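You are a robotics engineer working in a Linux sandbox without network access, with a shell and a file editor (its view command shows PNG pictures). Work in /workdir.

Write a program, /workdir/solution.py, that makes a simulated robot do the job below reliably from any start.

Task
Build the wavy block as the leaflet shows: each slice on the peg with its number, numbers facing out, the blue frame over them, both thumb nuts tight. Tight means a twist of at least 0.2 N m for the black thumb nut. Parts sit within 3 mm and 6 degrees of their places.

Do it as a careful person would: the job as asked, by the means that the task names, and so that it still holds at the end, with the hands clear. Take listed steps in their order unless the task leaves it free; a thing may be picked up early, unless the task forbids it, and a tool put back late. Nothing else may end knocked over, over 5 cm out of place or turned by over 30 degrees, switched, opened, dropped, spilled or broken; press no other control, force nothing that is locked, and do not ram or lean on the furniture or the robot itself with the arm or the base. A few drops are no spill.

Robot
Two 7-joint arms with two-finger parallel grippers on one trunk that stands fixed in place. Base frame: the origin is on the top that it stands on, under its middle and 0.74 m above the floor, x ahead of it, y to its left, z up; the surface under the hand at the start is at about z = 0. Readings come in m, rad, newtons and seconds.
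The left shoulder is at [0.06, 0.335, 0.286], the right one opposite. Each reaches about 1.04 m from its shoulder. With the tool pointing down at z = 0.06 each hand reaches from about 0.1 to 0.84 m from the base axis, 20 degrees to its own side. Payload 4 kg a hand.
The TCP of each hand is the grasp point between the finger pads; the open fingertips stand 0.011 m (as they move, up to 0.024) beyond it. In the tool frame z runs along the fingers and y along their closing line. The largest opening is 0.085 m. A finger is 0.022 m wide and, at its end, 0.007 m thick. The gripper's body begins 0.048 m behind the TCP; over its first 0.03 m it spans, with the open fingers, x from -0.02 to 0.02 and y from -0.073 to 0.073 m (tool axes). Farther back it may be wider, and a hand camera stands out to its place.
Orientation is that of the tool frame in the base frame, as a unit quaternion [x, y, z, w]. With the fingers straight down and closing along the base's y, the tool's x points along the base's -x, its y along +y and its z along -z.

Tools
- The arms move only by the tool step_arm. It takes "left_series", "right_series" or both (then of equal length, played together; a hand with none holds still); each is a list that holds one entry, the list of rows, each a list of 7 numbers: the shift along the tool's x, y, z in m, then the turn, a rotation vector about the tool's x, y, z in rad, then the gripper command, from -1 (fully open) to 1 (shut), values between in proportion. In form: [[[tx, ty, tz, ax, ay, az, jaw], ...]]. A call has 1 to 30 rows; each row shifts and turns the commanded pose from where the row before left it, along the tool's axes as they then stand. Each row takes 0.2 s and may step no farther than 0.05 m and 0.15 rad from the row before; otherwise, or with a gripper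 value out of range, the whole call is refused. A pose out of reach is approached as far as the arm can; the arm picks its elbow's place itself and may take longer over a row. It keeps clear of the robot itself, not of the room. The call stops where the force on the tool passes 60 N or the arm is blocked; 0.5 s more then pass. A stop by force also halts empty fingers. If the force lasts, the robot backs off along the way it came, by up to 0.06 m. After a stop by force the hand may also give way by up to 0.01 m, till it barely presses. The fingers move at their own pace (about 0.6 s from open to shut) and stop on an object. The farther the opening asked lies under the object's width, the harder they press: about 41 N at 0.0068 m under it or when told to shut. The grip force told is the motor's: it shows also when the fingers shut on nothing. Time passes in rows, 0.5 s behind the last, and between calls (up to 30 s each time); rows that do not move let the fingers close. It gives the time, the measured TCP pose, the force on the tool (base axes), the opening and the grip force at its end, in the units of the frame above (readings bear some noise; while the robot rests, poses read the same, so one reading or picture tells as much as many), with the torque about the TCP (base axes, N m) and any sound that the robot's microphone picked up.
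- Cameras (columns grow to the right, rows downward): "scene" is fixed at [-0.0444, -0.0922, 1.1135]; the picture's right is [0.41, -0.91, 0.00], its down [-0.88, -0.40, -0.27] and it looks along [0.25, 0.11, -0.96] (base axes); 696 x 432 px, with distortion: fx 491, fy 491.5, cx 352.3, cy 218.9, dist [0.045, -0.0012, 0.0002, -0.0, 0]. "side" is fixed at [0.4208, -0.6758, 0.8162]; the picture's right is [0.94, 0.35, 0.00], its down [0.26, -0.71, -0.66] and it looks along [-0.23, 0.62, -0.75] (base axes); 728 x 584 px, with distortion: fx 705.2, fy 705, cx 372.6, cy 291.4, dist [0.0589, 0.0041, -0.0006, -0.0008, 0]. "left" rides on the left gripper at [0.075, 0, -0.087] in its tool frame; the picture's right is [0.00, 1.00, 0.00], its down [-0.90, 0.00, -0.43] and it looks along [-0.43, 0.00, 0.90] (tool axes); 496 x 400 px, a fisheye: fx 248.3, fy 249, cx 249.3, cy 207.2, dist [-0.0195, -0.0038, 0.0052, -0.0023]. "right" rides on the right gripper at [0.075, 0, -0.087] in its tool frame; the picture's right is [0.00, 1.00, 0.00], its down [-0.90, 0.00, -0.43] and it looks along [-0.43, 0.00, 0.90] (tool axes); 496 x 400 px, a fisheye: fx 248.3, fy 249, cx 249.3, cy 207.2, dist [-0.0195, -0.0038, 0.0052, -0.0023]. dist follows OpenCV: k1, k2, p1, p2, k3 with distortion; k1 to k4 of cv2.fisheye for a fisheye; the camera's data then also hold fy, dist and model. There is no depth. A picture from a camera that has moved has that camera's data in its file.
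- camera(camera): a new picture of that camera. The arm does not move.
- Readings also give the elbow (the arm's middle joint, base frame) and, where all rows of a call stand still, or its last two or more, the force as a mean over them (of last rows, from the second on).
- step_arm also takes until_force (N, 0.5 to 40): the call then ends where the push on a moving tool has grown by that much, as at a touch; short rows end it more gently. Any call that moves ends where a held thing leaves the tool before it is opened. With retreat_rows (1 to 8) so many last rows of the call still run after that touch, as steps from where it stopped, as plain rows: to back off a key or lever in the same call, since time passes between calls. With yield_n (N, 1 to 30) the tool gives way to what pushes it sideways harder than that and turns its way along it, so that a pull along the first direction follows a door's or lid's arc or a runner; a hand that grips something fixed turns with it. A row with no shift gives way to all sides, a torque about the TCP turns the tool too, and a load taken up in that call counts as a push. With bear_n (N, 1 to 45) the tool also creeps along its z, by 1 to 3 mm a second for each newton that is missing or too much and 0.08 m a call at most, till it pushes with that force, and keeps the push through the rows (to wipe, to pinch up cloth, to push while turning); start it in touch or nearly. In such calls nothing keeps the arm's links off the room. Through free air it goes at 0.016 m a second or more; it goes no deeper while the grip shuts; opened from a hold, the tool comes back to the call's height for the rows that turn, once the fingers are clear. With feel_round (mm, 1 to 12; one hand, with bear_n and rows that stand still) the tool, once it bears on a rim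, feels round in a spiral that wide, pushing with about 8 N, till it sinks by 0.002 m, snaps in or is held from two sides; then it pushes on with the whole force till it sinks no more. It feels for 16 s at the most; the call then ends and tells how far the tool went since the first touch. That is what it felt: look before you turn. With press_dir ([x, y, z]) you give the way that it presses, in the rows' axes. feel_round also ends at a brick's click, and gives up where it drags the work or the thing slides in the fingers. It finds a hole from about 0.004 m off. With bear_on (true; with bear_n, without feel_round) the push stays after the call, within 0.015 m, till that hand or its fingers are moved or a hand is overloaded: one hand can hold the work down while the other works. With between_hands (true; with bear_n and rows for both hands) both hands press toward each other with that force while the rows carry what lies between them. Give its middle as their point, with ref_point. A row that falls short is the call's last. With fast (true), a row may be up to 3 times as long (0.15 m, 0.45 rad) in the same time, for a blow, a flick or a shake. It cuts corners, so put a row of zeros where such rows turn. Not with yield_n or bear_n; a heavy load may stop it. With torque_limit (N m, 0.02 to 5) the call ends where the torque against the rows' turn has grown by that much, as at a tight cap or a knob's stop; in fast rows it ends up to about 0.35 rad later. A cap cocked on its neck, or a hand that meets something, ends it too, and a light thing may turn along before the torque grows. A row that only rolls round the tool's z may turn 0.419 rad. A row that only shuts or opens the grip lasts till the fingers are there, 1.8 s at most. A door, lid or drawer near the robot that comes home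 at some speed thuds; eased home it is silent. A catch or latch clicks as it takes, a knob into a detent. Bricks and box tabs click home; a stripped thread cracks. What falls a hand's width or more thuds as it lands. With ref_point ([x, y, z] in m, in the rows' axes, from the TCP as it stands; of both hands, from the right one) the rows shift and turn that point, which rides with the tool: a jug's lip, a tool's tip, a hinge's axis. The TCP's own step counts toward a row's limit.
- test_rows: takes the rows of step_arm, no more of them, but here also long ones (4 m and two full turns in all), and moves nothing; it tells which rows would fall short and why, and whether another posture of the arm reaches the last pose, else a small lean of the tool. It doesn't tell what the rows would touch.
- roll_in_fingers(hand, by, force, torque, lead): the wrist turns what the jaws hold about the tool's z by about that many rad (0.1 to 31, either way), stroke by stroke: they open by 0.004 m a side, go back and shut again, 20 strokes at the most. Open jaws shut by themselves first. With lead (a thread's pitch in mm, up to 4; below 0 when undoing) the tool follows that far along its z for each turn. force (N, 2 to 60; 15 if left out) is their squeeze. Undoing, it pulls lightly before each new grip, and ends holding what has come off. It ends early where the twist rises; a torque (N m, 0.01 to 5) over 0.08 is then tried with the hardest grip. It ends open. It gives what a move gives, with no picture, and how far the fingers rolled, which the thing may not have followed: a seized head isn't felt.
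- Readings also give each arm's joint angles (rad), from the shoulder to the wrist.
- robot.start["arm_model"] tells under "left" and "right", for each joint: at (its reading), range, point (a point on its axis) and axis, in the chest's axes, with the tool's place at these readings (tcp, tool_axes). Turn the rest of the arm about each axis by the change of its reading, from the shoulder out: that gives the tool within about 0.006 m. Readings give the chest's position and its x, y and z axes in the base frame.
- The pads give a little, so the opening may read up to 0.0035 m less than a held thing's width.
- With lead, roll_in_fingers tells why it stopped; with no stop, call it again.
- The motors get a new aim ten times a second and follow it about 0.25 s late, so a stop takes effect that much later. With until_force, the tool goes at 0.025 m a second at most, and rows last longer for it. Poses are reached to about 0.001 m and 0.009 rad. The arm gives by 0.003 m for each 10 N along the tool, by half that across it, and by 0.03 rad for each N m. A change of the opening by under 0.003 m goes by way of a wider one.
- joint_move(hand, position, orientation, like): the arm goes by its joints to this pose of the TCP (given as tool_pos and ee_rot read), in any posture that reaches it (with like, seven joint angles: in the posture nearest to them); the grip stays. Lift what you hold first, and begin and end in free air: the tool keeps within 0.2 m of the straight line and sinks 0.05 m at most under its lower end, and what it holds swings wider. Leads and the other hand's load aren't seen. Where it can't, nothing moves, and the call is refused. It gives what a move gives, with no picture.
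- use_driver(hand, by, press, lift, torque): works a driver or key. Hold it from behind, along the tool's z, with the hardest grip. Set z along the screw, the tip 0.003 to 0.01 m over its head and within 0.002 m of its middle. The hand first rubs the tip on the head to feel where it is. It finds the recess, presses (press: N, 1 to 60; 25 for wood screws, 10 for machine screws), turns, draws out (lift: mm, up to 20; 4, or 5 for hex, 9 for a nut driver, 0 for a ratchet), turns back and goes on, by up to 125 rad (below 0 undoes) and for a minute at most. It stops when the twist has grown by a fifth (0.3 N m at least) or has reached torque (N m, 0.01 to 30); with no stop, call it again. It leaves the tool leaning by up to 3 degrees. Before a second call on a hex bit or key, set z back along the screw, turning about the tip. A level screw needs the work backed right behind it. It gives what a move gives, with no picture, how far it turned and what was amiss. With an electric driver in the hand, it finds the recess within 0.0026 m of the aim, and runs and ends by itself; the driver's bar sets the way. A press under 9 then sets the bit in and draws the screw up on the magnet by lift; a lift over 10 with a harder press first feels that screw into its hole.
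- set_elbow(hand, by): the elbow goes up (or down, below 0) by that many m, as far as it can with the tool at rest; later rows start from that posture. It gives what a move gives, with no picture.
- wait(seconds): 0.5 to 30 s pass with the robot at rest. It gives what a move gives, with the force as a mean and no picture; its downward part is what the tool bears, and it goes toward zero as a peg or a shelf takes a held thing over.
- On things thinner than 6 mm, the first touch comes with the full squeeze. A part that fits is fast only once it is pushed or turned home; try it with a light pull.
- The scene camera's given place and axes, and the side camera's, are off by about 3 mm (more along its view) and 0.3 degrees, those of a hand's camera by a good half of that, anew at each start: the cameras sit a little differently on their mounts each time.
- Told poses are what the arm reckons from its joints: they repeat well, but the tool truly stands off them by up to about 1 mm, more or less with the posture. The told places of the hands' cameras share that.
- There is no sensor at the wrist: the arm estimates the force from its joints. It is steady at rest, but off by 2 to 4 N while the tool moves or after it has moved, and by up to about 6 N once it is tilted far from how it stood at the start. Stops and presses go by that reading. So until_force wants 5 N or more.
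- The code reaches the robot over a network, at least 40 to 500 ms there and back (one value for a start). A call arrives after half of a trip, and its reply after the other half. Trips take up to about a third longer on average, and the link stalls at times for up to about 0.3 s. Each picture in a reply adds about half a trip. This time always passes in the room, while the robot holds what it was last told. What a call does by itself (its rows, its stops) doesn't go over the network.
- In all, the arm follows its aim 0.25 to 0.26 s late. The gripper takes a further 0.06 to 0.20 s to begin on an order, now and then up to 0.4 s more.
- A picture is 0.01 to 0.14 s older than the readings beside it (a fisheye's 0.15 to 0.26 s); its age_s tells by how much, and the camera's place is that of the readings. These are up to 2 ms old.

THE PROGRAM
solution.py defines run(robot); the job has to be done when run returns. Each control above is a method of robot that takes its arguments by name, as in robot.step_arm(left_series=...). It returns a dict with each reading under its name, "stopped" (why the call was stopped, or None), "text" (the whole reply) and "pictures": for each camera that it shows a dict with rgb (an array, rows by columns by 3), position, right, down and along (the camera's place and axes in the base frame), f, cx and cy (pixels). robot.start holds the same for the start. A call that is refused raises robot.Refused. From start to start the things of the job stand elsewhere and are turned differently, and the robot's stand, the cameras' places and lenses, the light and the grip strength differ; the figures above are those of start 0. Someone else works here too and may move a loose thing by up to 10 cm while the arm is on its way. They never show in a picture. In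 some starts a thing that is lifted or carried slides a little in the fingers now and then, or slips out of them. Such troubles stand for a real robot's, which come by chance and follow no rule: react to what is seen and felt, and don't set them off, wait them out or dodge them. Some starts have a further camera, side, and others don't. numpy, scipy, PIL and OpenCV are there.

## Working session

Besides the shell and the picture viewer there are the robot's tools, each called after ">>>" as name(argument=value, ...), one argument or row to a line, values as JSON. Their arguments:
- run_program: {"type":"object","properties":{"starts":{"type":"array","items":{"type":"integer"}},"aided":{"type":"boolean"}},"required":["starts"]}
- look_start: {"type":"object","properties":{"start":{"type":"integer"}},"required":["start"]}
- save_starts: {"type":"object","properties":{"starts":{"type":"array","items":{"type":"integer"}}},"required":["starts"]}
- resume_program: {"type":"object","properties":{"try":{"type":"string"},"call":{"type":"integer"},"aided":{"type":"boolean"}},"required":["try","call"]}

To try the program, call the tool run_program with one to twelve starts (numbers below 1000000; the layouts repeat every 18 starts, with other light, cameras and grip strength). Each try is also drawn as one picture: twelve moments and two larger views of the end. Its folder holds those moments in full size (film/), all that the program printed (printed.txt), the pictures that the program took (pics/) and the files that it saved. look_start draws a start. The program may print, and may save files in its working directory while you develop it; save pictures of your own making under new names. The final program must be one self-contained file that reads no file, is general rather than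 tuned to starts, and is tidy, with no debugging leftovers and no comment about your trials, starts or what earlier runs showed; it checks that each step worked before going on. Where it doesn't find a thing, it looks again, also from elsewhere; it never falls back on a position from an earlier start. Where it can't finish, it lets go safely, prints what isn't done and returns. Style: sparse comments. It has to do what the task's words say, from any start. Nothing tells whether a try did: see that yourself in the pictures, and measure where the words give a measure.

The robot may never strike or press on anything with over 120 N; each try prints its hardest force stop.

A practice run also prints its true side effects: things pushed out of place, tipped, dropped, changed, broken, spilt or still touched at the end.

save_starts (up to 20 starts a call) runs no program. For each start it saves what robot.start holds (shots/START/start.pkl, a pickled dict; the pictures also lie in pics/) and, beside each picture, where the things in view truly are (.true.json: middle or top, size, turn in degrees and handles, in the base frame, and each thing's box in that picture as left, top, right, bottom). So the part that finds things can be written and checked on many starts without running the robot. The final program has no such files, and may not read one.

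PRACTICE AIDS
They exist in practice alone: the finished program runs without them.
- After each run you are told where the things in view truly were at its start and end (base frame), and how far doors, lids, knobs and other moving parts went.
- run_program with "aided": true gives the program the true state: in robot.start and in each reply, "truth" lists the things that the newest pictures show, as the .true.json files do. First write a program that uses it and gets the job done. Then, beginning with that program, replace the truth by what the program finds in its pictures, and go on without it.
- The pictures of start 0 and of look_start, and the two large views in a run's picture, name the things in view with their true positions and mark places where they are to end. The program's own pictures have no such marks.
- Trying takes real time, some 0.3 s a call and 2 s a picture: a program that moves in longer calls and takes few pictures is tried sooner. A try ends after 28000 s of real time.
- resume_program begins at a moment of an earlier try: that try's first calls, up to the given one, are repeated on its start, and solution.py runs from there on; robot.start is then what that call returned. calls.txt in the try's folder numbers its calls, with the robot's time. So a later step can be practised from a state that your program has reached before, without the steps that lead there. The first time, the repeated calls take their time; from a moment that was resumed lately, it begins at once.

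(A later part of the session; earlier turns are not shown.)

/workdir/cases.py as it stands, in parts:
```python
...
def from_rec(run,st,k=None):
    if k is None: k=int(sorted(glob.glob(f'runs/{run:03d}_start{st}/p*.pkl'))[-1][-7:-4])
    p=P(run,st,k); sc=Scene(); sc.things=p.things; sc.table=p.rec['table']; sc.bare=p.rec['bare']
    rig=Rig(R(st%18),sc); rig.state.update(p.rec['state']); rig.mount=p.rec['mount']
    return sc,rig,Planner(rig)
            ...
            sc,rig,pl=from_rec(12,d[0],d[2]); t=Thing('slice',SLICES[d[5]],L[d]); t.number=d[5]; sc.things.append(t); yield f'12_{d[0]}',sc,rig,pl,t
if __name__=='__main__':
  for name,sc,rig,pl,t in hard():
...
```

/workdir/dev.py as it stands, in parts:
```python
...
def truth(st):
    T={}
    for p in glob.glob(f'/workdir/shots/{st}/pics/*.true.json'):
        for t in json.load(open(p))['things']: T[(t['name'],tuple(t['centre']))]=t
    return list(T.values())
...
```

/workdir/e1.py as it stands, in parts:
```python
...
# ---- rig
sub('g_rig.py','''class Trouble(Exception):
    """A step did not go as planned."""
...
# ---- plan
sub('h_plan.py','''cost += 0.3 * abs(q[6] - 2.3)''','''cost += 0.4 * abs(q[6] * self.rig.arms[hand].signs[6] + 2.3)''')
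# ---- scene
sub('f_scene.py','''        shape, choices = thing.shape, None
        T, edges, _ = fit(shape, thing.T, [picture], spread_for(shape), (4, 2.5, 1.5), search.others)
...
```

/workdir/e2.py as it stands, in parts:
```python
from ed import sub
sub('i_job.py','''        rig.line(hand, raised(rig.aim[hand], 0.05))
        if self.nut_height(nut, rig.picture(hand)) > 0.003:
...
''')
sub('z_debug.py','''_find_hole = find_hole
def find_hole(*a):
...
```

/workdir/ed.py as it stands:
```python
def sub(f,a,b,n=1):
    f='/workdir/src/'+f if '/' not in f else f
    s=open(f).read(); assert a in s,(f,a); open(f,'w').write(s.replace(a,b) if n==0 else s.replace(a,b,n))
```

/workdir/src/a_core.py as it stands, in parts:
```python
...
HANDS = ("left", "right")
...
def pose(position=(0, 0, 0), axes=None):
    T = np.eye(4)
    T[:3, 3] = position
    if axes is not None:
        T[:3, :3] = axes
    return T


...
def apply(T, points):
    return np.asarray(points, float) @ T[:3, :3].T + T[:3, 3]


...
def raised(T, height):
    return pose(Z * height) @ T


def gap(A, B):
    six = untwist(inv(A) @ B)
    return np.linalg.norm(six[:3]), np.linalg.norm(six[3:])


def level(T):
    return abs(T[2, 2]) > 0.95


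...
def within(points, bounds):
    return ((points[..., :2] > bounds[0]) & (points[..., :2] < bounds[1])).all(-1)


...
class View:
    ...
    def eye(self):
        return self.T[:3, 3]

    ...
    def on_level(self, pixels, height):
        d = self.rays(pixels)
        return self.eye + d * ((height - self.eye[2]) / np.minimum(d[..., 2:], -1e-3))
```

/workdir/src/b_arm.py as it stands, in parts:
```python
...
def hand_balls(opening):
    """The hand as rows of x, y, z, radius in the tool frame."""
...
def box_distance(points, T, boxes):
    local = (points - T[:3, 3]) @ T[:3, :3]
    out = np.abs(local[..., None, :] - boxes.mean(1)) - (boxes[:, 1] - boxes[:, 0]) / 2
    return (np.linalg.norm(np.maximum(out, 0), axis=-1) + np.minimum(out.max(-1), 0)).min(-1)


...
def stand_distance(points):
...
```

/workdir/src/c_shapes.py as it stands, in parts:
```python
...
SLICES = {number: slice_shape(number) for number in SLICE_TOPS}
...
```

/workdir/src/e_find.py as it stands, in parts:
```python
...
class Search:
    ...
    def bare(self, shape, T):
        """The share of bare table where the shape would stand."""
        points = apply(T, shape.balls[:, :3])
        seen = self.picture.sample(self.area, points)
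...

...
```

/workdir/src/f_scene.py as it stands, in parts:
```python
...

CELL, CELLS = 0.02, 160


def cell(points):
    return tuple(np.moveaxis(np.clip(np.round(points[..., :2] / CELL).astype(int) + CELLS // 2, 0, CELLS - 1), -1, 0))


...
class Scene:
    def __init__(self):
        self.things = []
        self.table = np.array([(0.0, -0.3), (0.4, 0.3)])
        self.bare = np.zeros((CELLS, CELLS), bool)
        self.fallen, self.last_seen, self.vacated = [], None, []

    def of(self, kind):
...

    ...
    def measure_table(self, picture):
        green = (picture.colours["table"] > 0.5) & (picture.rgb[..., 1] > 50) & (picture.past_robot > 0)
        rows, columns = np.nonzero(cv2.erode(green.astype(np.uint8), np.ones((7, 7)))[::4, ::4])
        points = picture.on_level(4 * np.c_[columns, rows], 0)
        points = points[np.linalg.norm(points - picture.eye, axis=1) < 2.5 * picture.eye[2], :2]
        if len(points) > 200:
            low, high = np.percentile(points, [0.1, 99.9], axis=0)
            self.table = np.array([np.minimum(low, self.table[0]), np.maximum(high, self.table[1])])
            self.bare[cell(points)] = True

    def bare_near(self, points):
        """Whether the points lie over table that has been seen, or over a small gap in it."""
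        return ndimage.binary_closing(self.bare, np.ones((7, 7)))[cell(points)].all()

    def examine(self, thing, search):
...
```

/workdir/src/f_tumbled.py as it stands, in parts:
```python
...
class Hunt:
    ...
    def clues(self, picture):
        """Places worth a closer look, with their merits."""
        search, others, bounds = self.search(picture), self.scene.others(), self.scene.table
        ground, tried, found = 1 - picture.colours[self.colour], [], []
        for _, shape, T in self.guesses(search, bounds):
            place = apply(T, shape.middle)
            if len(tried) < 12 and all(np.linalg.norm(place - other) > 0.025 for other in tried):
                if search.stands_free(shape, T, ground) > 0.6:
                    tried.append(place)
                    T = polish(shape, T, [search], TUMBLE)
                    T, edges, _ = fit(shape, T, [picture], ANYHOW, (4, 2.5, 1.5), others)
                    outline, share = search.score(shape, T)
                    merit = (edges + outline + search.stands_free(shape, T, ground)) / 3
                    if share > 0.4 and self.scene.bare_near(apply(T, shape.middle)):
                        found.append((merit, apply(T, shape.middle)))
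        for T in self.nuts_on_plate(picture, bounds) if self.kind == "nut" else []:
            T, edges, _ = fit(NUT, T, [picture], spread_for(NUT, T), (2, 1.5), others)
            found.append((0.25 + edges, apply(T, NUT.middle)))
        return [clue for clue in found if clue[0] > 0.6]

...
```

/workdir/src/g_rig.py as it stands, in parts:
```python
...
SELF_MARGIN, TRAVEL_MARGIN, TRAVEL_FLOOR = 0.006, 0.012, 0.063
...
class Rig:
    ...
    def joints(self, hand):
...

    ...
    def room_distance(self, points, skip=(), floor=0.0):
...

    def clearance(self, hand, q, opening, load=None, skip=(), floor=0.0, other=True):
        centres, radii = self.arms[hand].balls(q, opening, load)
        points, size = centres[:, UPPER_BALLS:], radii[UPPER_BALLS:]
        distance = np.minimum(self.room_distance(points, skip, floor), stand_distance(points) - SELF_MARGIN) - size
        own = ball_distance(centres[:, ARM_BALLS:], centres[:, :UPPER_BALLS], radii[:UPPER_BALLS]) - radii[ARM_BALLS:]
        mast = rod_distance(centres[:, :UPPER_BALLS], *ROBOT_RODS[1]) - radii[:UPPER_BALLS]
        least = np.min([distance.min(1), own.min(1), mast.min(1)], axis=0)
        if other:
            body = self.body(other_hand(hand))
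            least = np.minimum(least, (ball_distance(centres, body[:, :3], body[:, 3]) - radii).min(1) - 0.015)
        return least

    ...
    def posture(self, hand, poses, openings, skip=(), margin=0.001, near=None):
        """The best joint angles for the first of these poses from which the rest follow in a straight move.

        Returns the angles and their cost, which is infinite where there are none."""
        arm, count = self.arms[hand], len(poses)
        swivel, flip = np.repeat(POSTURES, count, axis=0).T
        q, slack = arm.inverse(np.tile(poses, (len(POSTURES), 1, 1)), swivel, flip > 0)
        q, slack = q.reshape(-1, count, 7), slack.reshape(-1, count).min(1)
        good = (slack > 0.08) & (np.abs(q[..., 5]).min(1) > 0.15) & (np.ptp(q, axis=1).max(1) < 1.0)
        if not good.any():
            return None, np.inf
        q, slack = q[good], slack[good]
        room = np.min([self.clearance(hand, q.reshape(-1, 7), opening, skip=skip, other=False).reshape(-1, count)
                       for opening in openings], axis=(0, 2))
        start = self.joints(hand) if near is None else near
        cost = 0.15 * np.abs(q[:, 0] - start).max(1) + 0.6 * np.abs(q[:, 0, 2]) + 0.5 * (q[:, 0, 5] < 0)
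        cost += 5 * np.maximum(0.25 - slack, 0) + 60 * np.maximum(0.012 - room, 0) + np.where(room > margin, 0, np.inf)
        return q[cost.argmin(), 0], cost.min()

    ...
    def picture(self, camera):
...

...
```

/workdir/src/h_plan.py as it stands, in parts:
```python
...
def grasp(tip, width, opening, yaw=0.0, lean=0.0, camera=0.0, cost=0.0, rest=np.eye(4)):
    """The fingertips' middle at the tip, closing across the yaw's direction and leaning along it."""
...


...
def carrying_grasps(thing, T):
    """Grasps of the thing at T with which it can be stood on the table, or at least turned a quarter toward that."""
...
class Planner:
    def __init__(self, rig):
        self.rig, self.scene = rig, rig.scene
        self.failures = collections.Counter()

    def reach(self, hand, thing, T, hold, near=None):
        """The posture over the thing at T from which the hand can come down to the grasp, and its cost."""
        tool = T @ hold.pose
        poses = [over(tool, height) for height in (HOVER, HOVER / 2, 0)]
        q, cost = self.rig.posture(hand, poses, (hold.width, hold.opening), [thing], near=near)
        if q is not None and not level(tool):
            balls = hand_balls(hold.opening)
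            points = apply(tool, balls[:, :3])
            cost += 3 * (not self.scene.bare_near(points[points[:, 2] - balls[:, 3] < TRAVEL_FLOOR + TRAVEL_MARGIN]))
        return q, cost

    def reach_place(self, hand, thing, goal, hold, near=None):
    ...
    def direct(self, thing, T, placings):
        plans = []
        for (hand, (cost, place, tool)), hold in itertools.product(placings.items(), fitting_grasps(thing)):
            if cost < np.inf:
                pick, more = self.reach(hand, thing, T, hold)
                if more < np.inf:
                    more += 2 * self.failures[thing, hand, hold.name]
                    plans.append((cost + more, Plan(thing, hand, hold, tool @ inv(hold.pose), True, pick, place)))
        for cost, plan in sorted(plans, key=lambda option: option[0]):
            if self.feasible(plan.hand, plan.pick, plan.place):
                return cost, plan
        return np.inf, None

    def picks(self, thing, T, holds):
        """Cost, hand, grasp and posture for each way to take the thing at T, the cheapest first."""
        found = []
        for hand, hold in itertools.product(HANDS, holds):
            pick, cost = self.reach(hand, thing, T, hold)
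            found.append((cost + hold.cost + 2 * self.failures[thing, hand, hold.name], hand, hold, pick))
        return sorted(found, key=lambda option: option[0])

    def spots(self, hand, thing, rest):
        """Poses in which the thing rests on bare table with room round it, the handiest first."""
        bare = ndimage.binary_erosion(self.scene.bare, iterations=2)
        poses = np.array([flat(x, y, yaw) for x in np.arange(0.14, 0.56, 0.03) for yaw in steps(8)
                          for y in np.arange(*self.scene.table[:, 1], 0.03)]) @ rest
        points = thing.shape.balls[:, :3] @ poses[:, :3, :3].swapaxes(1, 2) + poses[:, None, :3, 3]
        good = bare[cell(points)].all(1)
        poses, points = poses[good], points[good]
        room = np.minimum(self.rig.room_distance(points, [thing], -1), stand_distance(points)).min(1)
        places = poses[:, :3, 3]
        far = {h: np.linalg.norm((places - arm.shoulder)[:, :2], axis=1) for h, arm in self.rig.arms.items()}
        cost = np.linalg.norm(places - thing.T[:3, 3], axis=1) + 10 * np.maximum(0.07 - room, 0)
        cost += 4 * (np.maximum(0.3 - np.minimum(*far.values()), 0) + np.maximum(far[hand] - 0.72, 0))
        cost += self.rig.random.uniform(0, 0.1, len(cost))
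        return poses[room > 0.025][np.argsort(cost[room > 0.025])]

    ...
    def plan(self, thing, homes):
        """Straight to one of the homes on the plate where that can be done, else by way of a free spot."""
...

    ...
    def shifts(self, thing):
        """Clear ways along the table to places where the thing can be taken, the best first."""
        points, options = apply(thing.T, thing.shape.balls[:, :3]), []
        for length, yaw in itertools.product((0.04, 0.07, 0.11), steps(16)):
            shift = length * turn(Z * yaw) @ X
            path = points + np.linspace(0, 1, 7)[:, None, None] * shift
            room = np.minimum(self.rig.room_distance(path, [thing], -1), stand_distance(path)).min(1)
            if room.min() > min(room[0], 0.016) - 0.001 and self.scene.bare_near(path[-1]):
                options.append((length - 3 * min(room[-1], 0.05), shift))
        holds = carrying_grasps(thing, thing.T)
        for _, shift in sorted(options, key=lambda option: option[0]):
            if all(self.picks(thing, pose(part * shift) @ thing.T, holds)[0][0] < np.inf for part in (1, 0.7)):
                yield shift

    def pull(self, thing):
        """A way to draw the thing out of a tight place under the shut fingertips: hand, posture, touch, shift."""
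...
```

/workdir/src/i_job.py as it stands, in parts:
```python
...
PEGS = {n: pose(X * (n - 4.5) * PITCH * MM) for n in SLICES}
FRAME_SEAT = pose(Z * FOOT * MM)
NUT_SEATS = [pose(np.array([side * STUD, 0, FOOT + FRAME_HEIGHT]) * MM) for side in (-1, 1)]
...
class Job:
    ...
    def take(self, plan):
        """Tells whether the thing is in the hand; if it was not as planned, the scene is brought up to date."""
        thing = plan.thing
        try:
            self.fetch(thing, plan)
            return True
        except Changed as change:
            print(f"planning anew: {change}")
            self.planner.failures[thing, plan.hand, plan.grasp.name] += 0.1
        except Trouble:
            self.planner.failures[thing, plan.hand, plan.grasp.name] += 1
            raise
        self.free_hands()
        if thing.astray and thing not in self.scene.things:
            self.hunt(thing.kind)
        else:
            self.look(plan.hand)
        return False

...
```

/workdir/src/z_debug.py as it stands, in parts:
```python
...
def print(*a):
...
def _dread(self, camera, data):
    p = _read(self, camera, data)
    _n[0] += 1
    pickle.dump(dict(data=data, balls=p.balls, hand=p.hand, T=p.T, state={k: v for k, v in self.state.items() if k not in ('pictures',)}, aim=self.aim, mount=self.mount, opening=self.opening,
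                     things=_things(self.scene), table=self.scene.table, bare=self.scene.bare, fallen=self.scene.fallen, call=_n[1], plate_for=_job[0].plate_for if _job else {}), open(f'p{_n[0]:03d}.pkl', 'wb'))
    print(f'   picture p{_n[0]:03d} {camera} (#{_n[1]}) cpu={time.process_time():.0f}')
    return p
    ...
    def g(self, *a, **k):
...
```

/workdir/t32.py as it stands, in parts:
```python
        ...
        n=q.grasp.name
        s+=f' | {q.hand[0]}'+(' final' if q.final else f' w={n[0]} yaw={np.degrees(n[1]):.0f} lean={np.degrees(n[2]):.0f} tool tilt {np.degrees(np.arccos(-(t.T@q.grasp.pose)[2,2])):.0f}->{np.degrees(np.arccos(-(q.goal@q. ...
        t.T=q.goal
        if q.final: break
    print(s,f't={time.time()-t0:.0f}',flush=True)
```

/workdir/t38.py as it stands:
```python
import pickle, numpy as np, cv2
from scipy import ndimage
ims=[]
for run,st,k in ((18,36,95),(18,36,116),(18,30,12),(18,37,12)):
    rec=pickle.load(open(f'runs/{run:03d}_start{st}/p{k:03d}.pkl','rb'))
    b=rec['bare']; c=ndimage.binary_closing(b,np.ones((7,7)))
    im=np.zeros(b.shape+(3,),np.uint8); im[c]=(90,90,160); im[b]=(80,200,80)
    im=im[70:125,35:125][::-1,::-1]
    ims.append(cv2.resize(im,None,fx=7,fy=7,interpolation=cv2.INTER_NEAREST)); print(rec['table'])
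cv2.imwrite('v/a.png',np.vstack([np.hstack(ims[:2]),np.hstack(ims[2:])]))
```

```bash
cd /workdir; grep -n "" runs/018_start36/log.txt | sed -n '/slipped/,$p' | grep -v "picture p\|     plate" | cut -c1-260 | head -90; python3 t38.py
```

```text
381:setback: the slice slipped out of the fingers
382:   #229 435.6 step_arm left  p=[0.4263, 0.1125, 0.1428] F=[0.7, 0.7, -0.2] w=0.0848 q7=0.208  
383:   #230 437.2 joint_move left  p=[0.4212, 0.1124, 0.2003] F=[0.4, 1.4, -0.9] w=0.0848 q7=0.222  
385:     clues [(0.65, [0.542, 0.458]), (0.62, [0.539, 0.491])]
387:     clues [(0.67, [0.558, -0.327])]
388:   #233 449.6 joint_move left  p=[0.4214, 0.1135, 0.1996] F=[0.9, 0.9, -0.5] w=0.0848 q7=-2.7  
390:     clues [(0.87, [0.548, 0.303]), (0.6, [0.526, 0.302])]
391:   #235 453.2 joint_move left  p=[0.5378, 0.3199, 0.1501] F=[0.7, 0.0, 0.3] w=0.0848 q7=-2.087  
393:   #237 462.6 joint_move left  p=[0.4084, 0.2341, 0.2105] F=[1.3, 0.9, 0.1] w=0.0848 q7=0.679  
394:   #238 465.3 joint_move left  p=[0.5515, 0.2829, 0.1501] F=[1.3, -0.5, -0.4] w=0.0848 q7=1.304  
396:   #240 467.7 joint_move left  p=[0.5583, 0.3193, 0.22] F=[0.3, 1.8, -1.4] w=0.0848 q7=0.913  
397:   #241 473.1 joint_move left  p=[0.6089, 0.3539, 0.2002] F=[0.5, -0.7, -1.1] w=0.0848 q7=-0.632  
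399:LOCATED [0.5477 0.3026 0.0036] ('slice(0.518,0.300,24 LYING)', array([0.5446, 0.301 , 0.0075]), 'tilt', np.float64(90.0))
401:NO PLAN
402:PULL slice8(0.518,0.300,24 LYING) left tilt 0 shift [0.0495 0.0495 0.    ]
403:   #244 481.4 step_arm left  p=[0.6089, 0.3539, 0.2] F=[-0.3, 1.3, 0.0] w=0.0 q7=-0.635  
404:   #245 485.2 joint_move left  p=[0.5448, 0.3008, 0.1117] F=[2.1, 1.8, -0.7] w=0.0 q7=-1.634  
405:   #246 488.2 step_arm left {'until_force': 8} p=[0.5445, 0.301, 0.0533] F=[-0.1, 2.2, -0.8] w=0.0 q7=-1.627  
406:   #247 490.7 step_arm left {'until_force': 6} p=[0.5445, 0.3008, 0.042] F=[-0.1, 0.4, 1.3] w=0.0 q7=-1.625 stopped in row 9 (left hand): TOUCH's line, as far along as the tool got 
407:   #248 491.6 step_arm left  p=[0.5447, 0.3008, 0.042] F=[-0.6, 0.8, 3.1] w=0.0 q7=-1.623  
408:   #249 495.1 step_arm left {'until_force': 20} p=[0.5937, 0.3501, 0.0418] F=[-0.8, 0.2, 3.5] w=0.0 q7=-1.525  
409:   #250 496.5 step_arm left  p=[0.5936, 0.3498, 0.1109] F=[0.4, 0.9, -2.2] w=0.0 q7=-1.522  
410:   #251 498.0 step_arm left  p=[0.5937, 0.35, 0.1105] F=[0.9, 1.7, -0.4] w=0.0852 q7=-1.52  
411:   #252 499.7 joint_move left  p=[0.5939, 0.35, 0.2001] F=[0.4, 0.2, -0.7] w=0.0852 q7=-1.517  
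413:     clues [(0.85, [0.583, 0.342]), (0.63, [0.582, 0.352]), (0.63, [0.565, 0.341]), (0.61, [0.592, 0.339])]
414:   #254 502.9 joint_move left  p=[0.5871, 0.3616, 0.1493] F=[0.2, 0.6, -0.8] w=0.0852 q7=-1.342  
416:   #256 508.1 joint_move left  p=[0.5646, 0.3488, 0.1501] F=[1.1, 0.8, -0.7] w=0.0852 q7=-2.721  
418:   #258 515.8 joint_move left  p=[0.5005, 0.352, 0.1668] F=[1.4, 0.2, -0.7] w=0.0852 q7=-0.538  
419:   #259 520.2 joint_move left  p=[0.5985, 0.3289, 0.1497] F=[0.1, 1.4, -0.9] w=0.0852 q7=0.686  
421:LOCATED [0.5834 0.3422 0.0038] ('slice(0.558,0.342,78 LYING)', array([0.5849, 0.3429, 0.0075]), 'tilt', np.float64(90.0))
423:PLAN slice8(0.558,0.342,78 LYING) left [ 0.052   0.     -1.5708  0.      0.      0.      0.03  ] final=False goal=[0.53   0.3376] q=[-0.0261  0.6911  0.      1.4965  0.0013  0.9538 -0.0136] -> [-0.0563  0.622   0.      1.6302  0.      0.8893 -0.7291]
424:   #262 529.0 step_arm left  p=[0.5985, 0.3289, 0.1498] F=[-0.2, 0.9, -1.6] w=0.0744 q7=0.686  
425:   #263 530.2 joint_move left  p=[0.6035, 0.3955, 0.1588] F=[0.5, 0.7, -0.9] w=0.0744 q7=0.576  
426:   #264 532.8 joint_move left  p=[0.5841, 0.3427, 0.1192] F=[0.7, 1.6, -0.1] w=0.0744 q7=0.005  
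428:     follow slice8(0.558,0.342,28 LYING) moved [0.6 -0.2 -0.0 | 0.0 -0.1 0.0] there=True doubt=0.60 support 0.74
429:     see: new [] gone ['nut(0.653,0.262,0)'] missing []
430:     see: new [] gone ['nut(0.653,0.262,0)'] missing []
431:   #266 536.3 step_arm left  p=[0.5843, 0.3425, 0.0397] F=[-0.9, 1.6, -0.3] w=0.0744 q7=0.009  
433:     follow slice8(0.558,0.342,5 LYING) moved [0.9 0.2 -0.6 | -0.1 -0.2 -0.1] there=True doubt=0.60 support 0.85
434:   #268 537.8 step_arm left {'until_force': 10} p=[0.5839, 0.3428, 0.0271] F=[1.0, 0.4, 1.0] w=0.0744 q7=0.002  
436:     follow slice8(0.557,0.341,6 LYING) moved [-0.2 -0.5 -0.8 | -0.1 -0.1 0.0] there=True doubt=0.60 support 0.87
437:   #270 540.0 step_arm left  p=[0.5841, 0.3427, 0.0276] F=[1.1, 1.3, 0.4] w=0.052 q7=0.003  
438:   #271 544.3 step_arm left {'until_force': 15} p=[0.584, 0.343, 0.1177] F=[0.8, 0.2, -2.2] w=0.052 q7=0.0  
439:   #272 547.3 joint_move left  p=[0.5481, 0.3563, 0.1196] F=[1.6, 0.5, -1.0] w=0.052 q7=-0.724  
441:     grip True off nominal [0.5 0.2 -1.0 | 0.4 0.1 0.5] support 0.81 fits 1
442:   #274 553.1 step_arm left  p=[0.5494, 0.3566, 0.0461] F=[0.9, 1.3, -0.2] w=0.052 q7=-0.726  
444:     grip True off nominal [0.5 0.1 -0.9 | 0.5 -0.7 0.4] support 0.82 fits 1
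445:   #276 554.3 step_arm left  p=[0.5494, 0.3573, 0.0383] F=[0.8, 0.5, -0.8] w=0.052 q7=-0.714  
446:   #277 555.8 step_arm left {'until_force': 6} p=[0.5495, 0.3571, 0.0277] F=[-0.5, 1.6, 3.4] w=0.052 q7=-0.717  
447:   #278 556.9 step_arm left  p=[0.5491, 0.3574, 0.0266] F=[0.3, 1.2, 0.2] w=0.0655 q7=-0.709  
448:   #279 558.3 step_arm left  p=[0.5487, 0.3567, 0.1166] F=[1.6, 1.2, -0.5] w=0.0655 q7=-0.71  
449:PLAN slice8(0.530,0.338,45 LYING) left [ 0.052   0.     -1.0472  0.      0.      0.      0.02  ] final=False goal=[0.5    0.3676] q=[-0.2293  0.9435  0.      1.1224 -0.2673  1.533  -0.4835] -> [-0.7884  0.7723  0.      2.2282  1.6548 -1.0533 -0.1625]
450:   #280 559.9 step_arm left  p=[0.549, 0.3569, 0.1165] F=[1.1, 1.0, 1.1] w=0.0748 q7=-0.71  
451:   #281 562.7 joint_move left  p=[0.5518, 0.3597, 0.1148] F=[-0.3, 1.7, 0.2] w=0.0748 q7=-0.482  
453:     follow slice8(0.530,0.338,47 LYING) moved [1.2 0.0 0.5 | -0.2 -0.3 0.0] there=True doubt=0.60 support 0.78
454:   #283 566.0 step_arm left  p=[0.5525, 0.3596, 0.0431] F=[0.3, 1.8, -0.2] w=0.0748 q7=-0.447  
456:     follow slice8(0.530,0.338,38 LYING) moved [0.6 0.2 -0.5 | 0.0 -0.0 -0.1] there=True doubt=0.60 support 0.89
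457:   #285 567.9 step_arm left {'until_force': 10} p=[0.5526, 0.3596, 0.0345] F=[-0.3, 1.6, 0.8] w=0.0748 q7=-0.443 stopped in row 1 (left hand): TOUCH's line, as far along as the tool got 
458:setback: the fingers met something over the slice
459:   #286 572.5 step_arm left {'until_force': 15} p=[0.552, 0.3604, 0.129] F=[-0.3, 2.3, -1.9] w=0.0748 q7=-0.49  
460:PLAN slice8(0.530,0.338,38 LYING) left [ 0.052   0.     -1.0472  0.      0.      0.      0.03  ] final=False goal=[0.5    0.3676] q=[-0.2344  0.9486  0.      1.1066 -0.2647  1.5382 -0.485 ] -> [-0.6369  0.9679  0.      1.4848 -0.7718  1.5122  2.6041]
461:   #287 573.9 joint_move left  p=[0.5553, 0.3632, 0.1151] F=[-0.7, 3.5, 0.4] w=0.0748 q7=-0.482  
463:     follow slice8(0.530,0.337,37 LYING) moved [0.4 -0.1 -0.3 | 0.0 -0.1 -0.0] there=True doubt=0.60 support 0.86
464:   #289 576.8 step_arm left  p=[0.5555, 0.3629, 0.041] F=[1.2, 2.0, 0.3] w=0.0748 q7=-0.445  
466:     follow slice8(0.530,0.337,23 LYING) moved [-0.6 0.2 -0.1 | 0.1 0.2 -0.0] there=True doubt=0.60 support 0.84
467:   #291 578.7 step_arm left {'until_force': 10} p=[0.5568, 0.364, 0.0331] F=[-0.6, 2.3, 0.0] w=0.0748 q7=-0.44 stopped in row 1 (left hand): TOUCH's line, as far along as the tool got 
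468:setback: the fingers met something over the slice
469:   #292 583.4 step_arm left {'until_force': 15} p=[0.5565, 0.3645, 0.1294] F=[0.6, 2.9, -1.9] w=0.0748 q7=-0.485  
470:PLAN slice8(0.530,0.337,23 LYING) left [ 0.052   0.     -1.0472  0.      0.      0.      0.02  ] final=False goal=[0.53   0.3676] q=[-0.2297  0.9392  0.      1.1354 -0.2678  1.519  -0.4824] -> [-0.6025  1.015   0.      1.3857 -0.7953  1.5331  2.5514]
471:   #293 591.4 joint_move left  p=[0.5512, 0.3594, 0.1141] F=[0.0, 3.5, 0.5] w=0.0748 q7=-0.478  
473:     follow slice8(0.530,0.338,34 LYING) moved [0.8 -0.4 0.7 | -0.1 -0.2 0.0] there=True doubt=0.60 support 0.82
474:planning anew: no room for the hand at the slice
476:PLAN slice8(0.530,0.338,34 LYING) left [ 0.052   0.     -1.0472  0.      0.      0.      0.03  ] final=False goal=[0.5    0.3376] q=[-0.2341  0.947   0.      1.1099 -0.2644  1.5331 -0.485 ] -> [-0.5913  0.9425  0.      1.555  -0.8087  1.4607  2.6162]
477:   #296 599.1 joint_move left  p=[0.5559, 0.3642, 0.1153] F=[-0.2, 2.2, -2.4] w=0.0748 q7=-0.478  
479:     follow slice8(0.530,0.337,34 LYING) moved [0.3 0.2 -0.5 | 0.1 -0.2 -0.0] there=True doubt=0.60 support 0.86
480:   #298 602.0 step_arm left  p=[0.5554, 0.3633, 0.0417] F=[0.2, 1.8, -1.3] w=0.0748 q7=-0.44  
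482:     follow slice8(0.530,0.337,33 LYING) moved [-0.5 -0.0 -0.3 | -0.0 0.2 0.0] there=True doubt=0.60 support 0.84
483:   #300 603.9 step_arm left {'until_force': 10} p=[0.5565, 0.3637, 0.0337] F=[0.6, 1.8, -0.2] w=0.0748 q7=-0.433 stopped in row 1 (left hand): TOUCH's line, as far along as the tool got 
484:setback: the fingers met something over the slice
485:   #301 608.4 step_arm left {'until_force': 15} p=[0.5557, 0.3643, 0.1296] F=[0.3, 2.3, -1.9] w=0.0748 q7=-0.483  
486:PLAN slice8(0.530,0.337,33 LYING) left [ 0.052   0.     -1.0472  0.      0.      0.      0.03  ] final=False goal=[0.5    0.3976] q=[-0.2333  0.9454  0.      1.1126 -0.264   1.5324 -0.4834] -> [-0.6796  0.9965  0.      1.4073 -0.7391  1.5669  2.591 ]
487:   #302 613.0 joint_move left  p=[0.5551, 0.3633, 0.1149] F=[-0.5, 1.7, -1.0] w=0.0748 q7=-0.476  
489:     follow slice8(0.530,0.337,36 LYING) moved [0.2 -0.3 0.2 | -0.1 -0.1 0.0] there=True doubt=0.60 support 0.87
490:   #304 616.3 step_arm left  p=[0.5557, 0.3632, 0.0421] F=[0.2, 1.9, -0.1] w=0.0748 q7=-0.44  
492:     follow slice8(0.530,0.337,32 LYING) moved [-0.3 0.3 -0.2 | 0.1 0.1 -0.0] there=True doubt=0.60 support 0.86
493:   #306 618.2 step_arm left {'until_force': 10} p=[0.5561, 0.3632, 0.0339] F=[0.3, 2.6, -0.2] w=0.0748 q7=-0.435 stopped in row 1 (left hand): TOUCH's line, as far along as the tool got 
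494:setback: the fingers met something over the slice
495:   #307 622.7 step_arm left {'until_force': 15} p=[0.5561, 0.3641, 0.1293] F=[-0.6, 1.8, -1.3] w=0.0748 q7=-0.485  
496:PLAN slice8(0.530,0.337,32 LYING) left [ 0.052   0.     -1.5708  0.      0.      0.      0.03  ] final=False goal=[0.53   0.3376] q=[-0.0532  0.6189  0.      1.644   0.0056  0.8708 -0.7386] -> [-0.0748  0.589   0.      1.6962  0.      0.8564 -1.496 ]
497:   #308 630.2 joint_move left  p=[0.5481, 0.3559, 0.118] F=[1.2, -0.3, -0.1] w=0.0748 q7=-0.723  
[[-0.04416102 -0.53238475]
 [ 0.73733281  0.65971051]]
[[-0.04416102 -0.53238475]
 [ 0.7389366   0.65971051]]
[[-0.03685478 -0.730969  ]
 [ 0.73935516  0.44510063]]
[[-0.04380217 -0.72847538]
 [ 0.7317628   0.45533449]]
```

View /workdir/v/a.png

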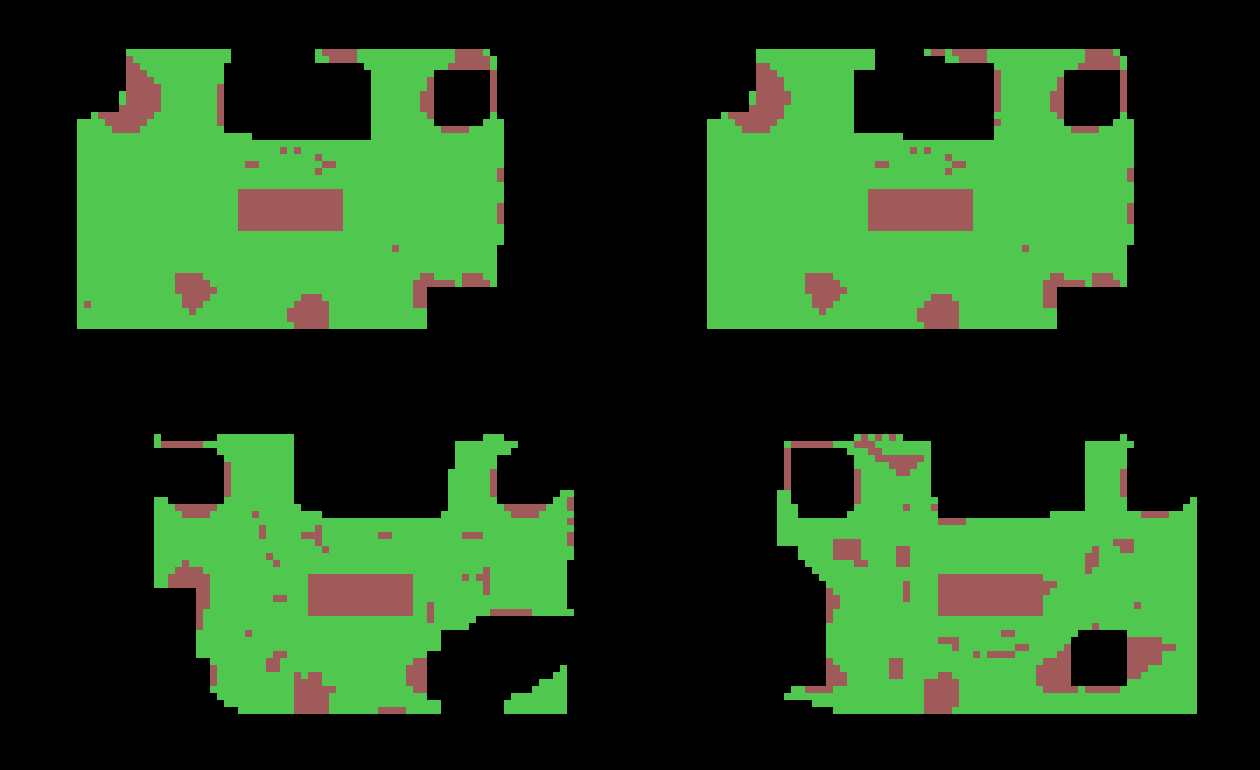

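```bash
cd /workdir; cat > e3.py <<'E'
from ed import sub
sub('f_scene.py','''CELL, CELLS = 0.02, 160


def cell(points):
    return tuple(np.moveaxis(np.clip(np.round(points[..., :2] / CELL).astype(int) + CELLS // 2, 0, CELLS - 1), -1, 0))
''','''CELL, CELLS, CLUTTER_HEIGHT = 0.02, 160, 0.075
GRID = np.dstack([*np.indices((CELLS, CELLS)) - CELLS // 2, np.zeros((CELLS, CELLS))]) * CELL


def cell(points):
    return tuple(np.moveaxis(np.clip(np.round(points[..., :2] / CELL).astype(int) + CELLS // 2, 0, CELLS - 1), -1, 0))


def on_table(picture, area):
    """Points of the table's plane, not too far off, that show in an area of the picture."""
    rows, columns = np.nonzero(area[::4, ::4])
    points = picture.on_level(4 * np.c_[columns, rows], 0)
    return points[np.linalg.norm(points - picture.eye, axis=1) < 2.5 * picture.eye[2], :2]
''')
sub('f_scene.py','''        self.bare = np.zeros((CELLS, CELLS), bool)
''','''        self.seen, self.bare = np.zeros((2, CELLS, CELLS), bool)
        self.clutter = np.ones((CELLS, CELLS))
''')
sub('f_scene.py','''        rows, columns = np.nonzero(cv2.erode(green.astype(np.uint8), np.ones((7, 7)))[::4, ::4])
        points = picture.on_level(4 * np.c_[columns, rows], 0)
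        points = points[np.linalg.norm(points - picture.eye, axis=1) < 2.5 * picture.eye[2], :2]
''','''        points = on_table(picture, cv2.erode(green.astype(np.uint8), np.ones((7, 7))))
''')
sub('f_scene.py','''            self.bare[cell(points)] = True

    def bare_near(self, points):
        """Whether the points lie over table that has been seen, or over a small gap in it."""
        return ndimage.binary_closing(self.bare, np.ones((7, 7)))[cell(points)].all()
''','''            self.bare[cell(points)] = self.seen[cell(on_table(picture, picture.past_robot))] = True
        covered = self.seen & ~self.bare & within(GRID, self.table)
        for thing in self.things:
            covered[covered] = box_distance(GRID[covered], thing.T, thing.shape.hull) > 1.5 * CELL
        self.clutter = CELL * (ndimage.distance_transform_edt(~ndimage.binary_opening(covered, np.ones((4, 4)))) - 1)

    def clutter_distance(self, points):
        """How far the points are from wide patches of the table on which something unknown stands."""
        index = points[..., :2].reshape(-1, 2).T / CELL + CELLS // 2
        beside = ndimage.map_coordinates(self.clutter, index, order=1, mode="nearest").reshape(points.shape[:-1])
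        return np.maximum(beside, points[..., 2] - CLUTTER_HEIGHT)
''')
sub('f_tumbled.py','''                    if share > 0.4 and self.scene.bare_near(apply(T, shape.middle)):
                        found.append((merit, apply(T, shape.middle)))
''','''                    place = apply(T, shape.middle)
                    if share > 0.4 and within(place, bounds) and self.scene.clutter[cell(place)] >= 0:
                        found.append((merit, place))
''')
sub('g_rig.py','''    def clearance(self, hand''','''    def room_for(self, thing, points):
        """How far the thing's points, set down like this, would be from all else that stands on the table."""
        distances = self.room_distance(points, [thing], -1), stand_distance(points), self.scene.clutter_distance(points)
        return np.min(distances, axis=0).min(-1)

    def clearance(self, hand''')
sub('g_rig.py','''        start = self.joints(hand) if near is None else near
''','''        centres, radii = arm.balls(q.reshape(-1, 7), max(openings))
        crowding = np.maximum(radii - self.scene.clutter_distance(centres), 0).reshape(len(q), -1).max(1)
        start = self.joints(hand) if near is None else near
''')
sub('g_rig.py','''        cost += 5 * np.maximum(0.25 - slack, 0) + 60 * np.maximum(0.012 - room, 0) + np.where(room > margin, 0, np.inf)
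''','''        cost += 5 * np.maximum(0.25 - slack, 0) + 60 * np.maximum(0.012 - room, 0) + 600 * crowding
        cost[room < margin] = np.inf
''')
sub('h_plan.py','''        self.failures = collections.Counter()
''','''        self.failures = {hand: [] for hand in HANDS}
''')
sub('h_plan.py','''        if q is not None and not level(tool):
            balls = hand_balls(hold.opening)
            points = apply(tool, balls[:, :3])
            cost += 3 * (not self.scene.bare_near(points[points[:, 2] - balls[:, 3] < TRAVEL_FLOOR + TRAVEL_MARGIN]))
        return q, cost
''','''        for failed, penalty in self.failures[hand]:
            shift, angle = gap(failed, tool)
            cost += penalty * np.exp(-(shift / 0.04) ** 2 - (angle / 0.4) ** 2)
        return q, cost
''')
sub('h_plan.py','''                    more += 2 * self.failures[thing, hand, hold.name]
''','')
sub('h_plan.py','''cost + hold.cost + 2 * self.failures[thing, hand, hold.name], hand''','''cost + hold.cost, hand''')
sub('h_plan.py','''        room = np.minimum(self.rig.room_distance(points, [thing], -1), stand_distance(points)).min(1)
        places''','''        room = self.rig.room_for(thing, points)
        places''')
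sub('h_plan.py','''            room = np.minimum(self.rig.room_distance(path, [thing], -1), stand_distance(path)).min(1)
            if room.min() > min(room[0], 0.016) - 0.001 and self.scene.bare_near(path[-1]):
''','''            room = self.rig.room_for(thing, path)
            if room.min() > min(room[0], 0.016) - 0.001 and within(path[-1], self.scene.table).all():
''')
sub('i_job.py','''            self.planner.failures[thing, plan.hand, plan.grasp.name] += 0.1
        except Trouble:
            self.planner.failures[thing, plan.hand, plan.grasp.name] += 1
''','''            failures.append((tool, 0.2))
        except Trouble:
            failures.append((tool, 2.0))
''')
sub('i_job.py','''        thing = plan.thing
        try:
''','''        thing, failures = plan.thing, self.planner.failures[plan.hand]
        tool = thing.T @ plan.grasp.pose
        try:
''')
sub('z_debug.py','bare=self.scene.bare,','bare=self.scene.bare, seen=self.scene.seen, clutter=self.scene.clutter,')
E
python3 e3.py
cat > t42.py <<'E'
from cases import *
def replay(run,st,upto):
    sc=Scene()
    for k in range(1,upto+1):
        p=P(run,st,k); sc.things=p.things; sc.measure_table(p)
    return sc
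def draw(sc):
    im=np.zeros(sc.bare.shape+(3,),np.uint8); im[sc.seen]=(90,90,160); im[sc.bare]=(80,200,80); im[sc.clutter<0]=(0,0,255)
    for t in sc.things:
        im[cell(t.middle)]=(255,255,255)
    return cv2.resize(im[70:125,35:125][::-1,::-1],None,fx=5,fy=5,interpolation=cv2.INTER_NEAREST)
if __name__=='__main__':
    ims=[draw(replay(18,st,14)) for st in range(30,42)]
    cv2.imwrite('v/a.png',np.vstack([np.hstack(ims[i:i+3]) for i in (0,3,6,9)]))
E
time python3 t42.py
```

```text
real	0m5.751s
user	0m5.406s
sys	0m0.411s
```

View /workdir/v/a.png

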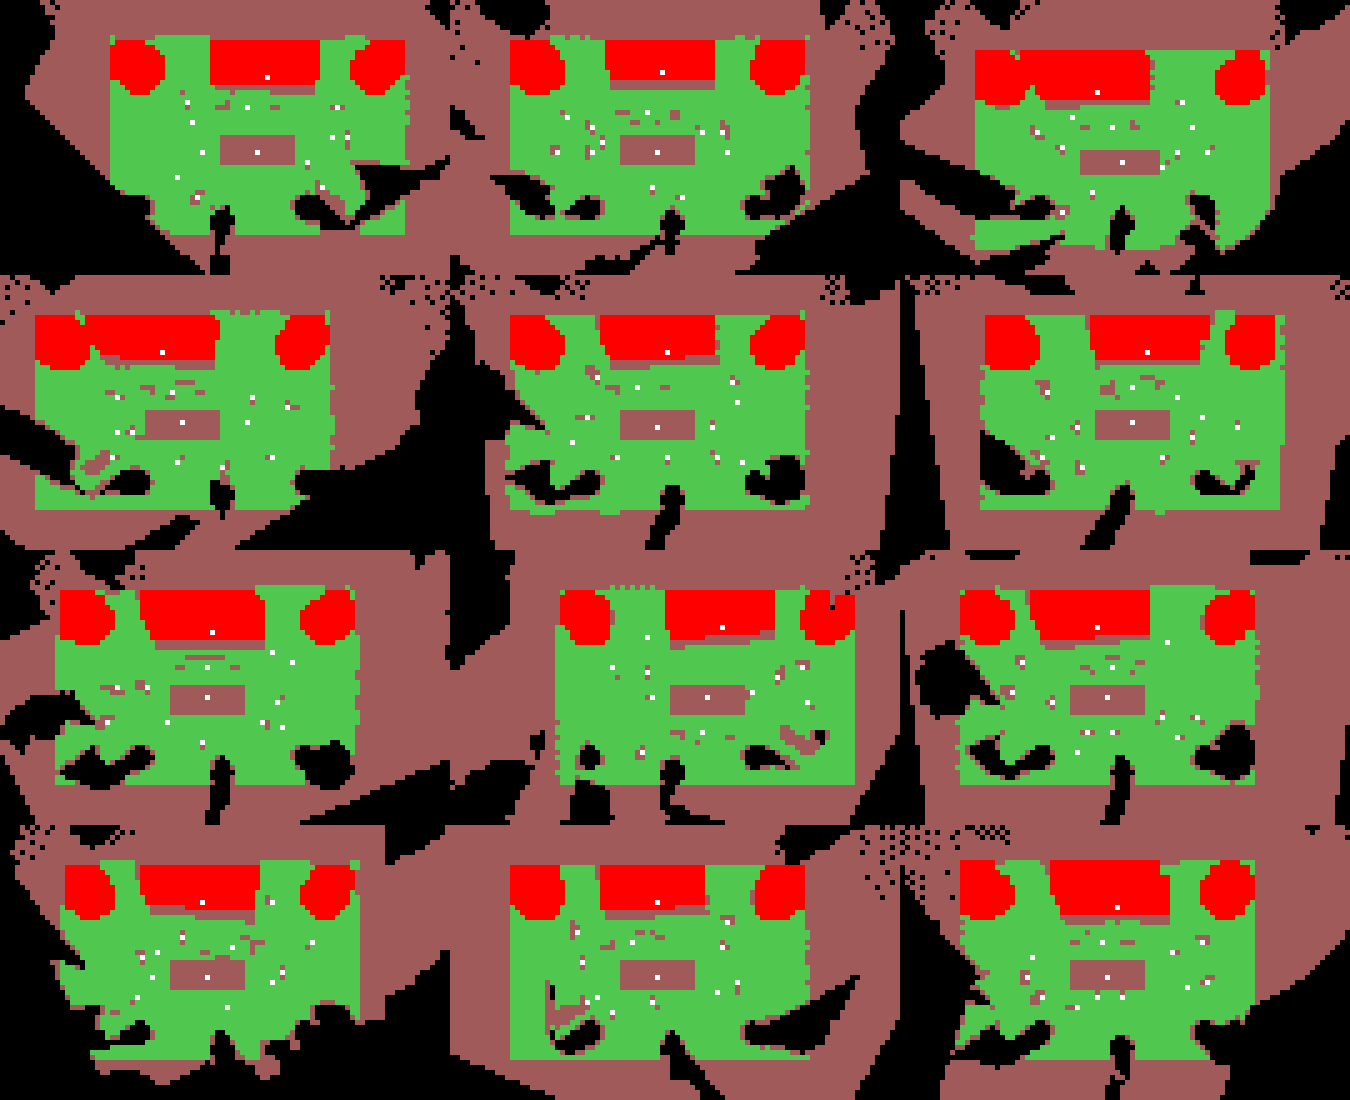

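```bash
cd /workdir; cat > t43.py <<'E'
from t42 import *
def full(run,st,k):
    sc,rig,pl=from_rec(run,st,k); r=replay(run,st,k); sc.seen,sc.bare,sc.clutter=r.seen,r.bare,r.clutter
    return sc,rig,pl
def chain(sc,rig,pl,t):
    homes={'slice':[PEGS[t.number or 1]],'frame':[FRAME_SEAT],'nut':NUT_SEATS}[t.kind]
    for k in range(5):
        t0=time.time(); q=pl.plan(t,homes)
        if q is None:
            w=pl.pull(t); print('   pull',w and (w[0],w[3]),f't={time.time()-t0:.0f}')
            if w is None: return
            t.T=pose(w[3])@t.T; continue
        n=q.grasp.name
        print(f'   {q.hand[0]} cost {pl.reach(q.hand,t,t.T,q.grasp)[1]:.1f} -> {pl.reach(q.hand,t,q.goal,q.grasp)[1]:.1f}'+(' final' if q.final else f' w={n[0]} yaw={np.degrees(n[1]):.0f} lean={np.degrees(n[2]):.0f} tool tilt {np.degrees(np.arccos(-(t.T@q.grasp.pose)[2,2])):.0f}->{np.degrees(np.arccos(-(q.goal@q.grasp.pose)[2,2])):.0f} to {q.goal[:2,3].round(2)} tilt {np.degrees(np.arccos(q.goal[2,2])):.0f}'),f't={time.time()-t0:.0f}',flush=True)
        t.T=q.goal
        if q.final: break
if __name__=='__main__':
  for k in (90,95,101,104):
    sc,rig,pl=full(18,36,k); t=[t for t in sc.of('slice') if t.loose]
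    if not t: print(k,'none'); continue
    t=t[0]; t.number=8; t.shape=SLICES[8]
    print(k,t.middle,t.astray,[ (round(c,1),h,round(np.degrees(g.name[2]))) for c,h,g,_ in pl.picks(t,t.T,carrying_grasps(t,t.T))[:8]])
    chain(sc,rig,pl,t)
E
time python3 t43.py
```

```text
90 [0.5446 0.301  0.0075] True [(np.float64(inf), 'left', -90), (np.float64(inf), 'left', -90), (np.float64(inf), 'left', -90), (np.float64(inf), 'left', -90), (np.float64(inf), 'left', -75), (np.float64(inf), 'left', -75), (np.float64(inf), 'left', -75), (np.float64(inf), 'left', -75)]
   pull ('left', array([0.0495, 0.0495, 0.    ])) t=2
   l cost 0.4 -> 0.3 w=0.052 yaw=0 lean=-90 tool tilt 0->0 to [0.44 0.37] tilt 90 t=3
   l cost 0.7 -> 0.6 w=0.052 yaw=0 lean=-60 tool tilt 30->60 to [0.44 0.37] tilt 0 t=1
   l cost 0.3 -> 0.7 final t=0
95 [0.5849 0.3429 0.0075] True [(np.float64(5.9), 'left', -90), (np.float64(6.1), 'left', -75), (np.float64(6.6), 'left', -90), (np.float64(6.8), 'left', -75), (np.float64(inf), 'left', -90), (np.float64(inf), 'left', -90), (np.float64(inf), 'left', -75), (np.float64(inf), 'left', -75)]
   l cost 0.4 -> 0.3 w=0.052 yaw=0 lean=-90 tool tilt 0->0 to [0.47 0.4 ] tilt 90 t=3
   l cost 0.7 -> 0.6 w=0.052 yaw=0 lean=-45 tool tilt 45->45 to [0.44 0.43] tilt 0 t=1
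   l cost 0.3 -> 0.6 final t=0
101 [0.5488 0.3565 0.009 ] True [(np.float64(2.1), 'left', -60), (np.float64(2.2), 'left', -60), (np.float64(5.8), 'left', -90), (np.float64(5.9), 'left', -90), (np.float64(5.9), 'left', -75), (np.float64(6.1), 'left', -90), (np.float64(6.2), 'left', -90), (np.float64(6.3), 'left', -75)]
   l cost 0.3 -> 0.3 w=0.052 yaw=0 lean=-90 tool tilt 0->0 to [0.47 0.34] tilt 90 t=9
   l cost 0.6 -> 0.3 w=0.052 yaw=0 lean=-45 tool tilt 45->45 to [0.44 0.37] tilt 0 t=1
   l cost 0.1 -> 0.7 final t=0
104 [0.5486 0.3564 0.007 ] True [(np.float64(2.3), 'left', -60), (np.float64(5.9), 'left', -90), (np.float64(6.0), 'left', -75), (np.float64(6.2), 'left', -90), (np.float64(6.4), 'left', -75), (np.float64(18.9), 'left', -60), (np.float64(inf), 'left', -90), (np.float64(inf), 'left', -90)]
   l cost 0.4 -> 0.3 w=0.052 yaw=0 lean=-90 tool tilt 0->0 to [0.47 0.34] tilt 90 t=6
   l cost 0.6 -> 0.4 w=0.052 yaw=0 lean=-45 tool tilt 45->45 to [0.44 0.34] tilt 0 t=1
   l cost 0.2 -> 0.7 final t=0
real	0m35.434s
user	0m35.243s
sys	0m0.268s
```

```bash
cd /workdir; cat > t44.py <<'E'
from t43 import *
sc,rig,pl=full(18,36,102)
T=rig.tool('left'); print(T)
T=raised(T,0.0345-T[2,3]); b=hand_balls(0.074); p=apply(T,b[:,:3]); d=sc.clutter_distance(p)-b[:,3]
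for i in np.argsort(d)[:5]: print(b[i],p[i],d[i])
d=rig.room_distance(p,[t for t in sc.of('slice') if t.loose])-b[:,3]
for i in np.argsort(d)[:5]: print('room',b[i],p[i],d[i])
print(sc.of('leaflet')[0].T)
for i in range(100,118): print('%.2f'%GRID[i,0,0],''.join('#' if sc.clutter[i,j]<0 else '.' if sc.bare[i,j] else 'o' for j in range(90,115)))
print(GRID[0,90,1])
print([ (t['name'],t['centre'],t.get('size')) for t in truth(0) if 'spool' in t['name']])
im=P(18,36,102).rgb[:,:,::-1]; im2=P(18,36,101).rgb[:,:,::-1]
cv2.imwrite('v/a.png',np.hstack([im2,im]))
E
python3 t44.py; grep -i "spool" -r runs/018_start36/printed.txt | head; ls runs/018_start36 | grep -v pkl
```

```text
[[ 0.6118  0.7078 -0.3533  0.5525]
 [ 0.6131 -0.7064 -0.3537  0.3596]
 [-0.4999 -0.0002 -0.8661  0.0431]
 [ 0.      0.      0.      1.    ]]
[ 0.081  0.    -0.099  0.025] [0.637  0.4443 0.0798] -0.020248698831199223
[ 0.     -0.0512 -0.066   0.02  ] [0.5396 0.4191 0.0917] 0.005790281532937754
[ 0.     0.    -0.112  0.044] [0.5921 0.3992 0.1315] 0.012501762906133751
[ 0.    -0.045 -0.092  0.024] [0.5532 0.4239 0.1142] 0.015191005176660811
[ 0.    -0.025 -0.069  0.021] [0.5592 0.4017 0.0943] 0.01747396515870674
room [0.0075 0.0407 0.0112 0.004 ] [0.5819 0.3315 0.021 ] 0.017020878267370948
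room [ 0.0075 -0.0407  0.0112  0.004 ] [0.5243 0.389  0.021 ] 0.0170407500814834
room [ 0.     0.015 -0.31   0.047] [0.6726 0.4586 0.303 ] 0.019297857175618757
room [0.     0.0407 0.0112 0.004 ] [0.5773 0.3269 0.0248] 0.02077007535467382
room [ 0.     -0.0407  0.0112  0.004 ] [0.5197 0.3844 0.0248] 0.020789947168786273
[[-0.0044  0.4629 -0.8864  0.488 ]
 [-1.     -0.0029  0.0034  0.0491]
 [-0.001   0.8864  0.4629  0.0019]
 [ 0.      0.      0.      1.    ]]
0.40 ........................o
0.42 ........................o
0.44 ........................o
0.46 ........................o
0.48 ........................o
0.50 ........................o
0.52 ooo............####.....o
0.54 ###...........o####o....o
0.56 ###..........######oo.ooo
0.58 ###..........##########oo
0.60 ###.........o####.#####oo
0.62 ###.........o####.#####oo
0.64 ###..........##########oo
0.66 ###..........##########oo
0.68 ##............o########oo
0.70 ...............########oo
0.72 .....................oooo
0.74 .......................oo
0.2
[('filament spool', [0.605, -0.41, 0.033], [0.2, 0.2, 0.065])]
calls.txt
film
film.png
log.txt
pics
printed.txt
solution.py
```

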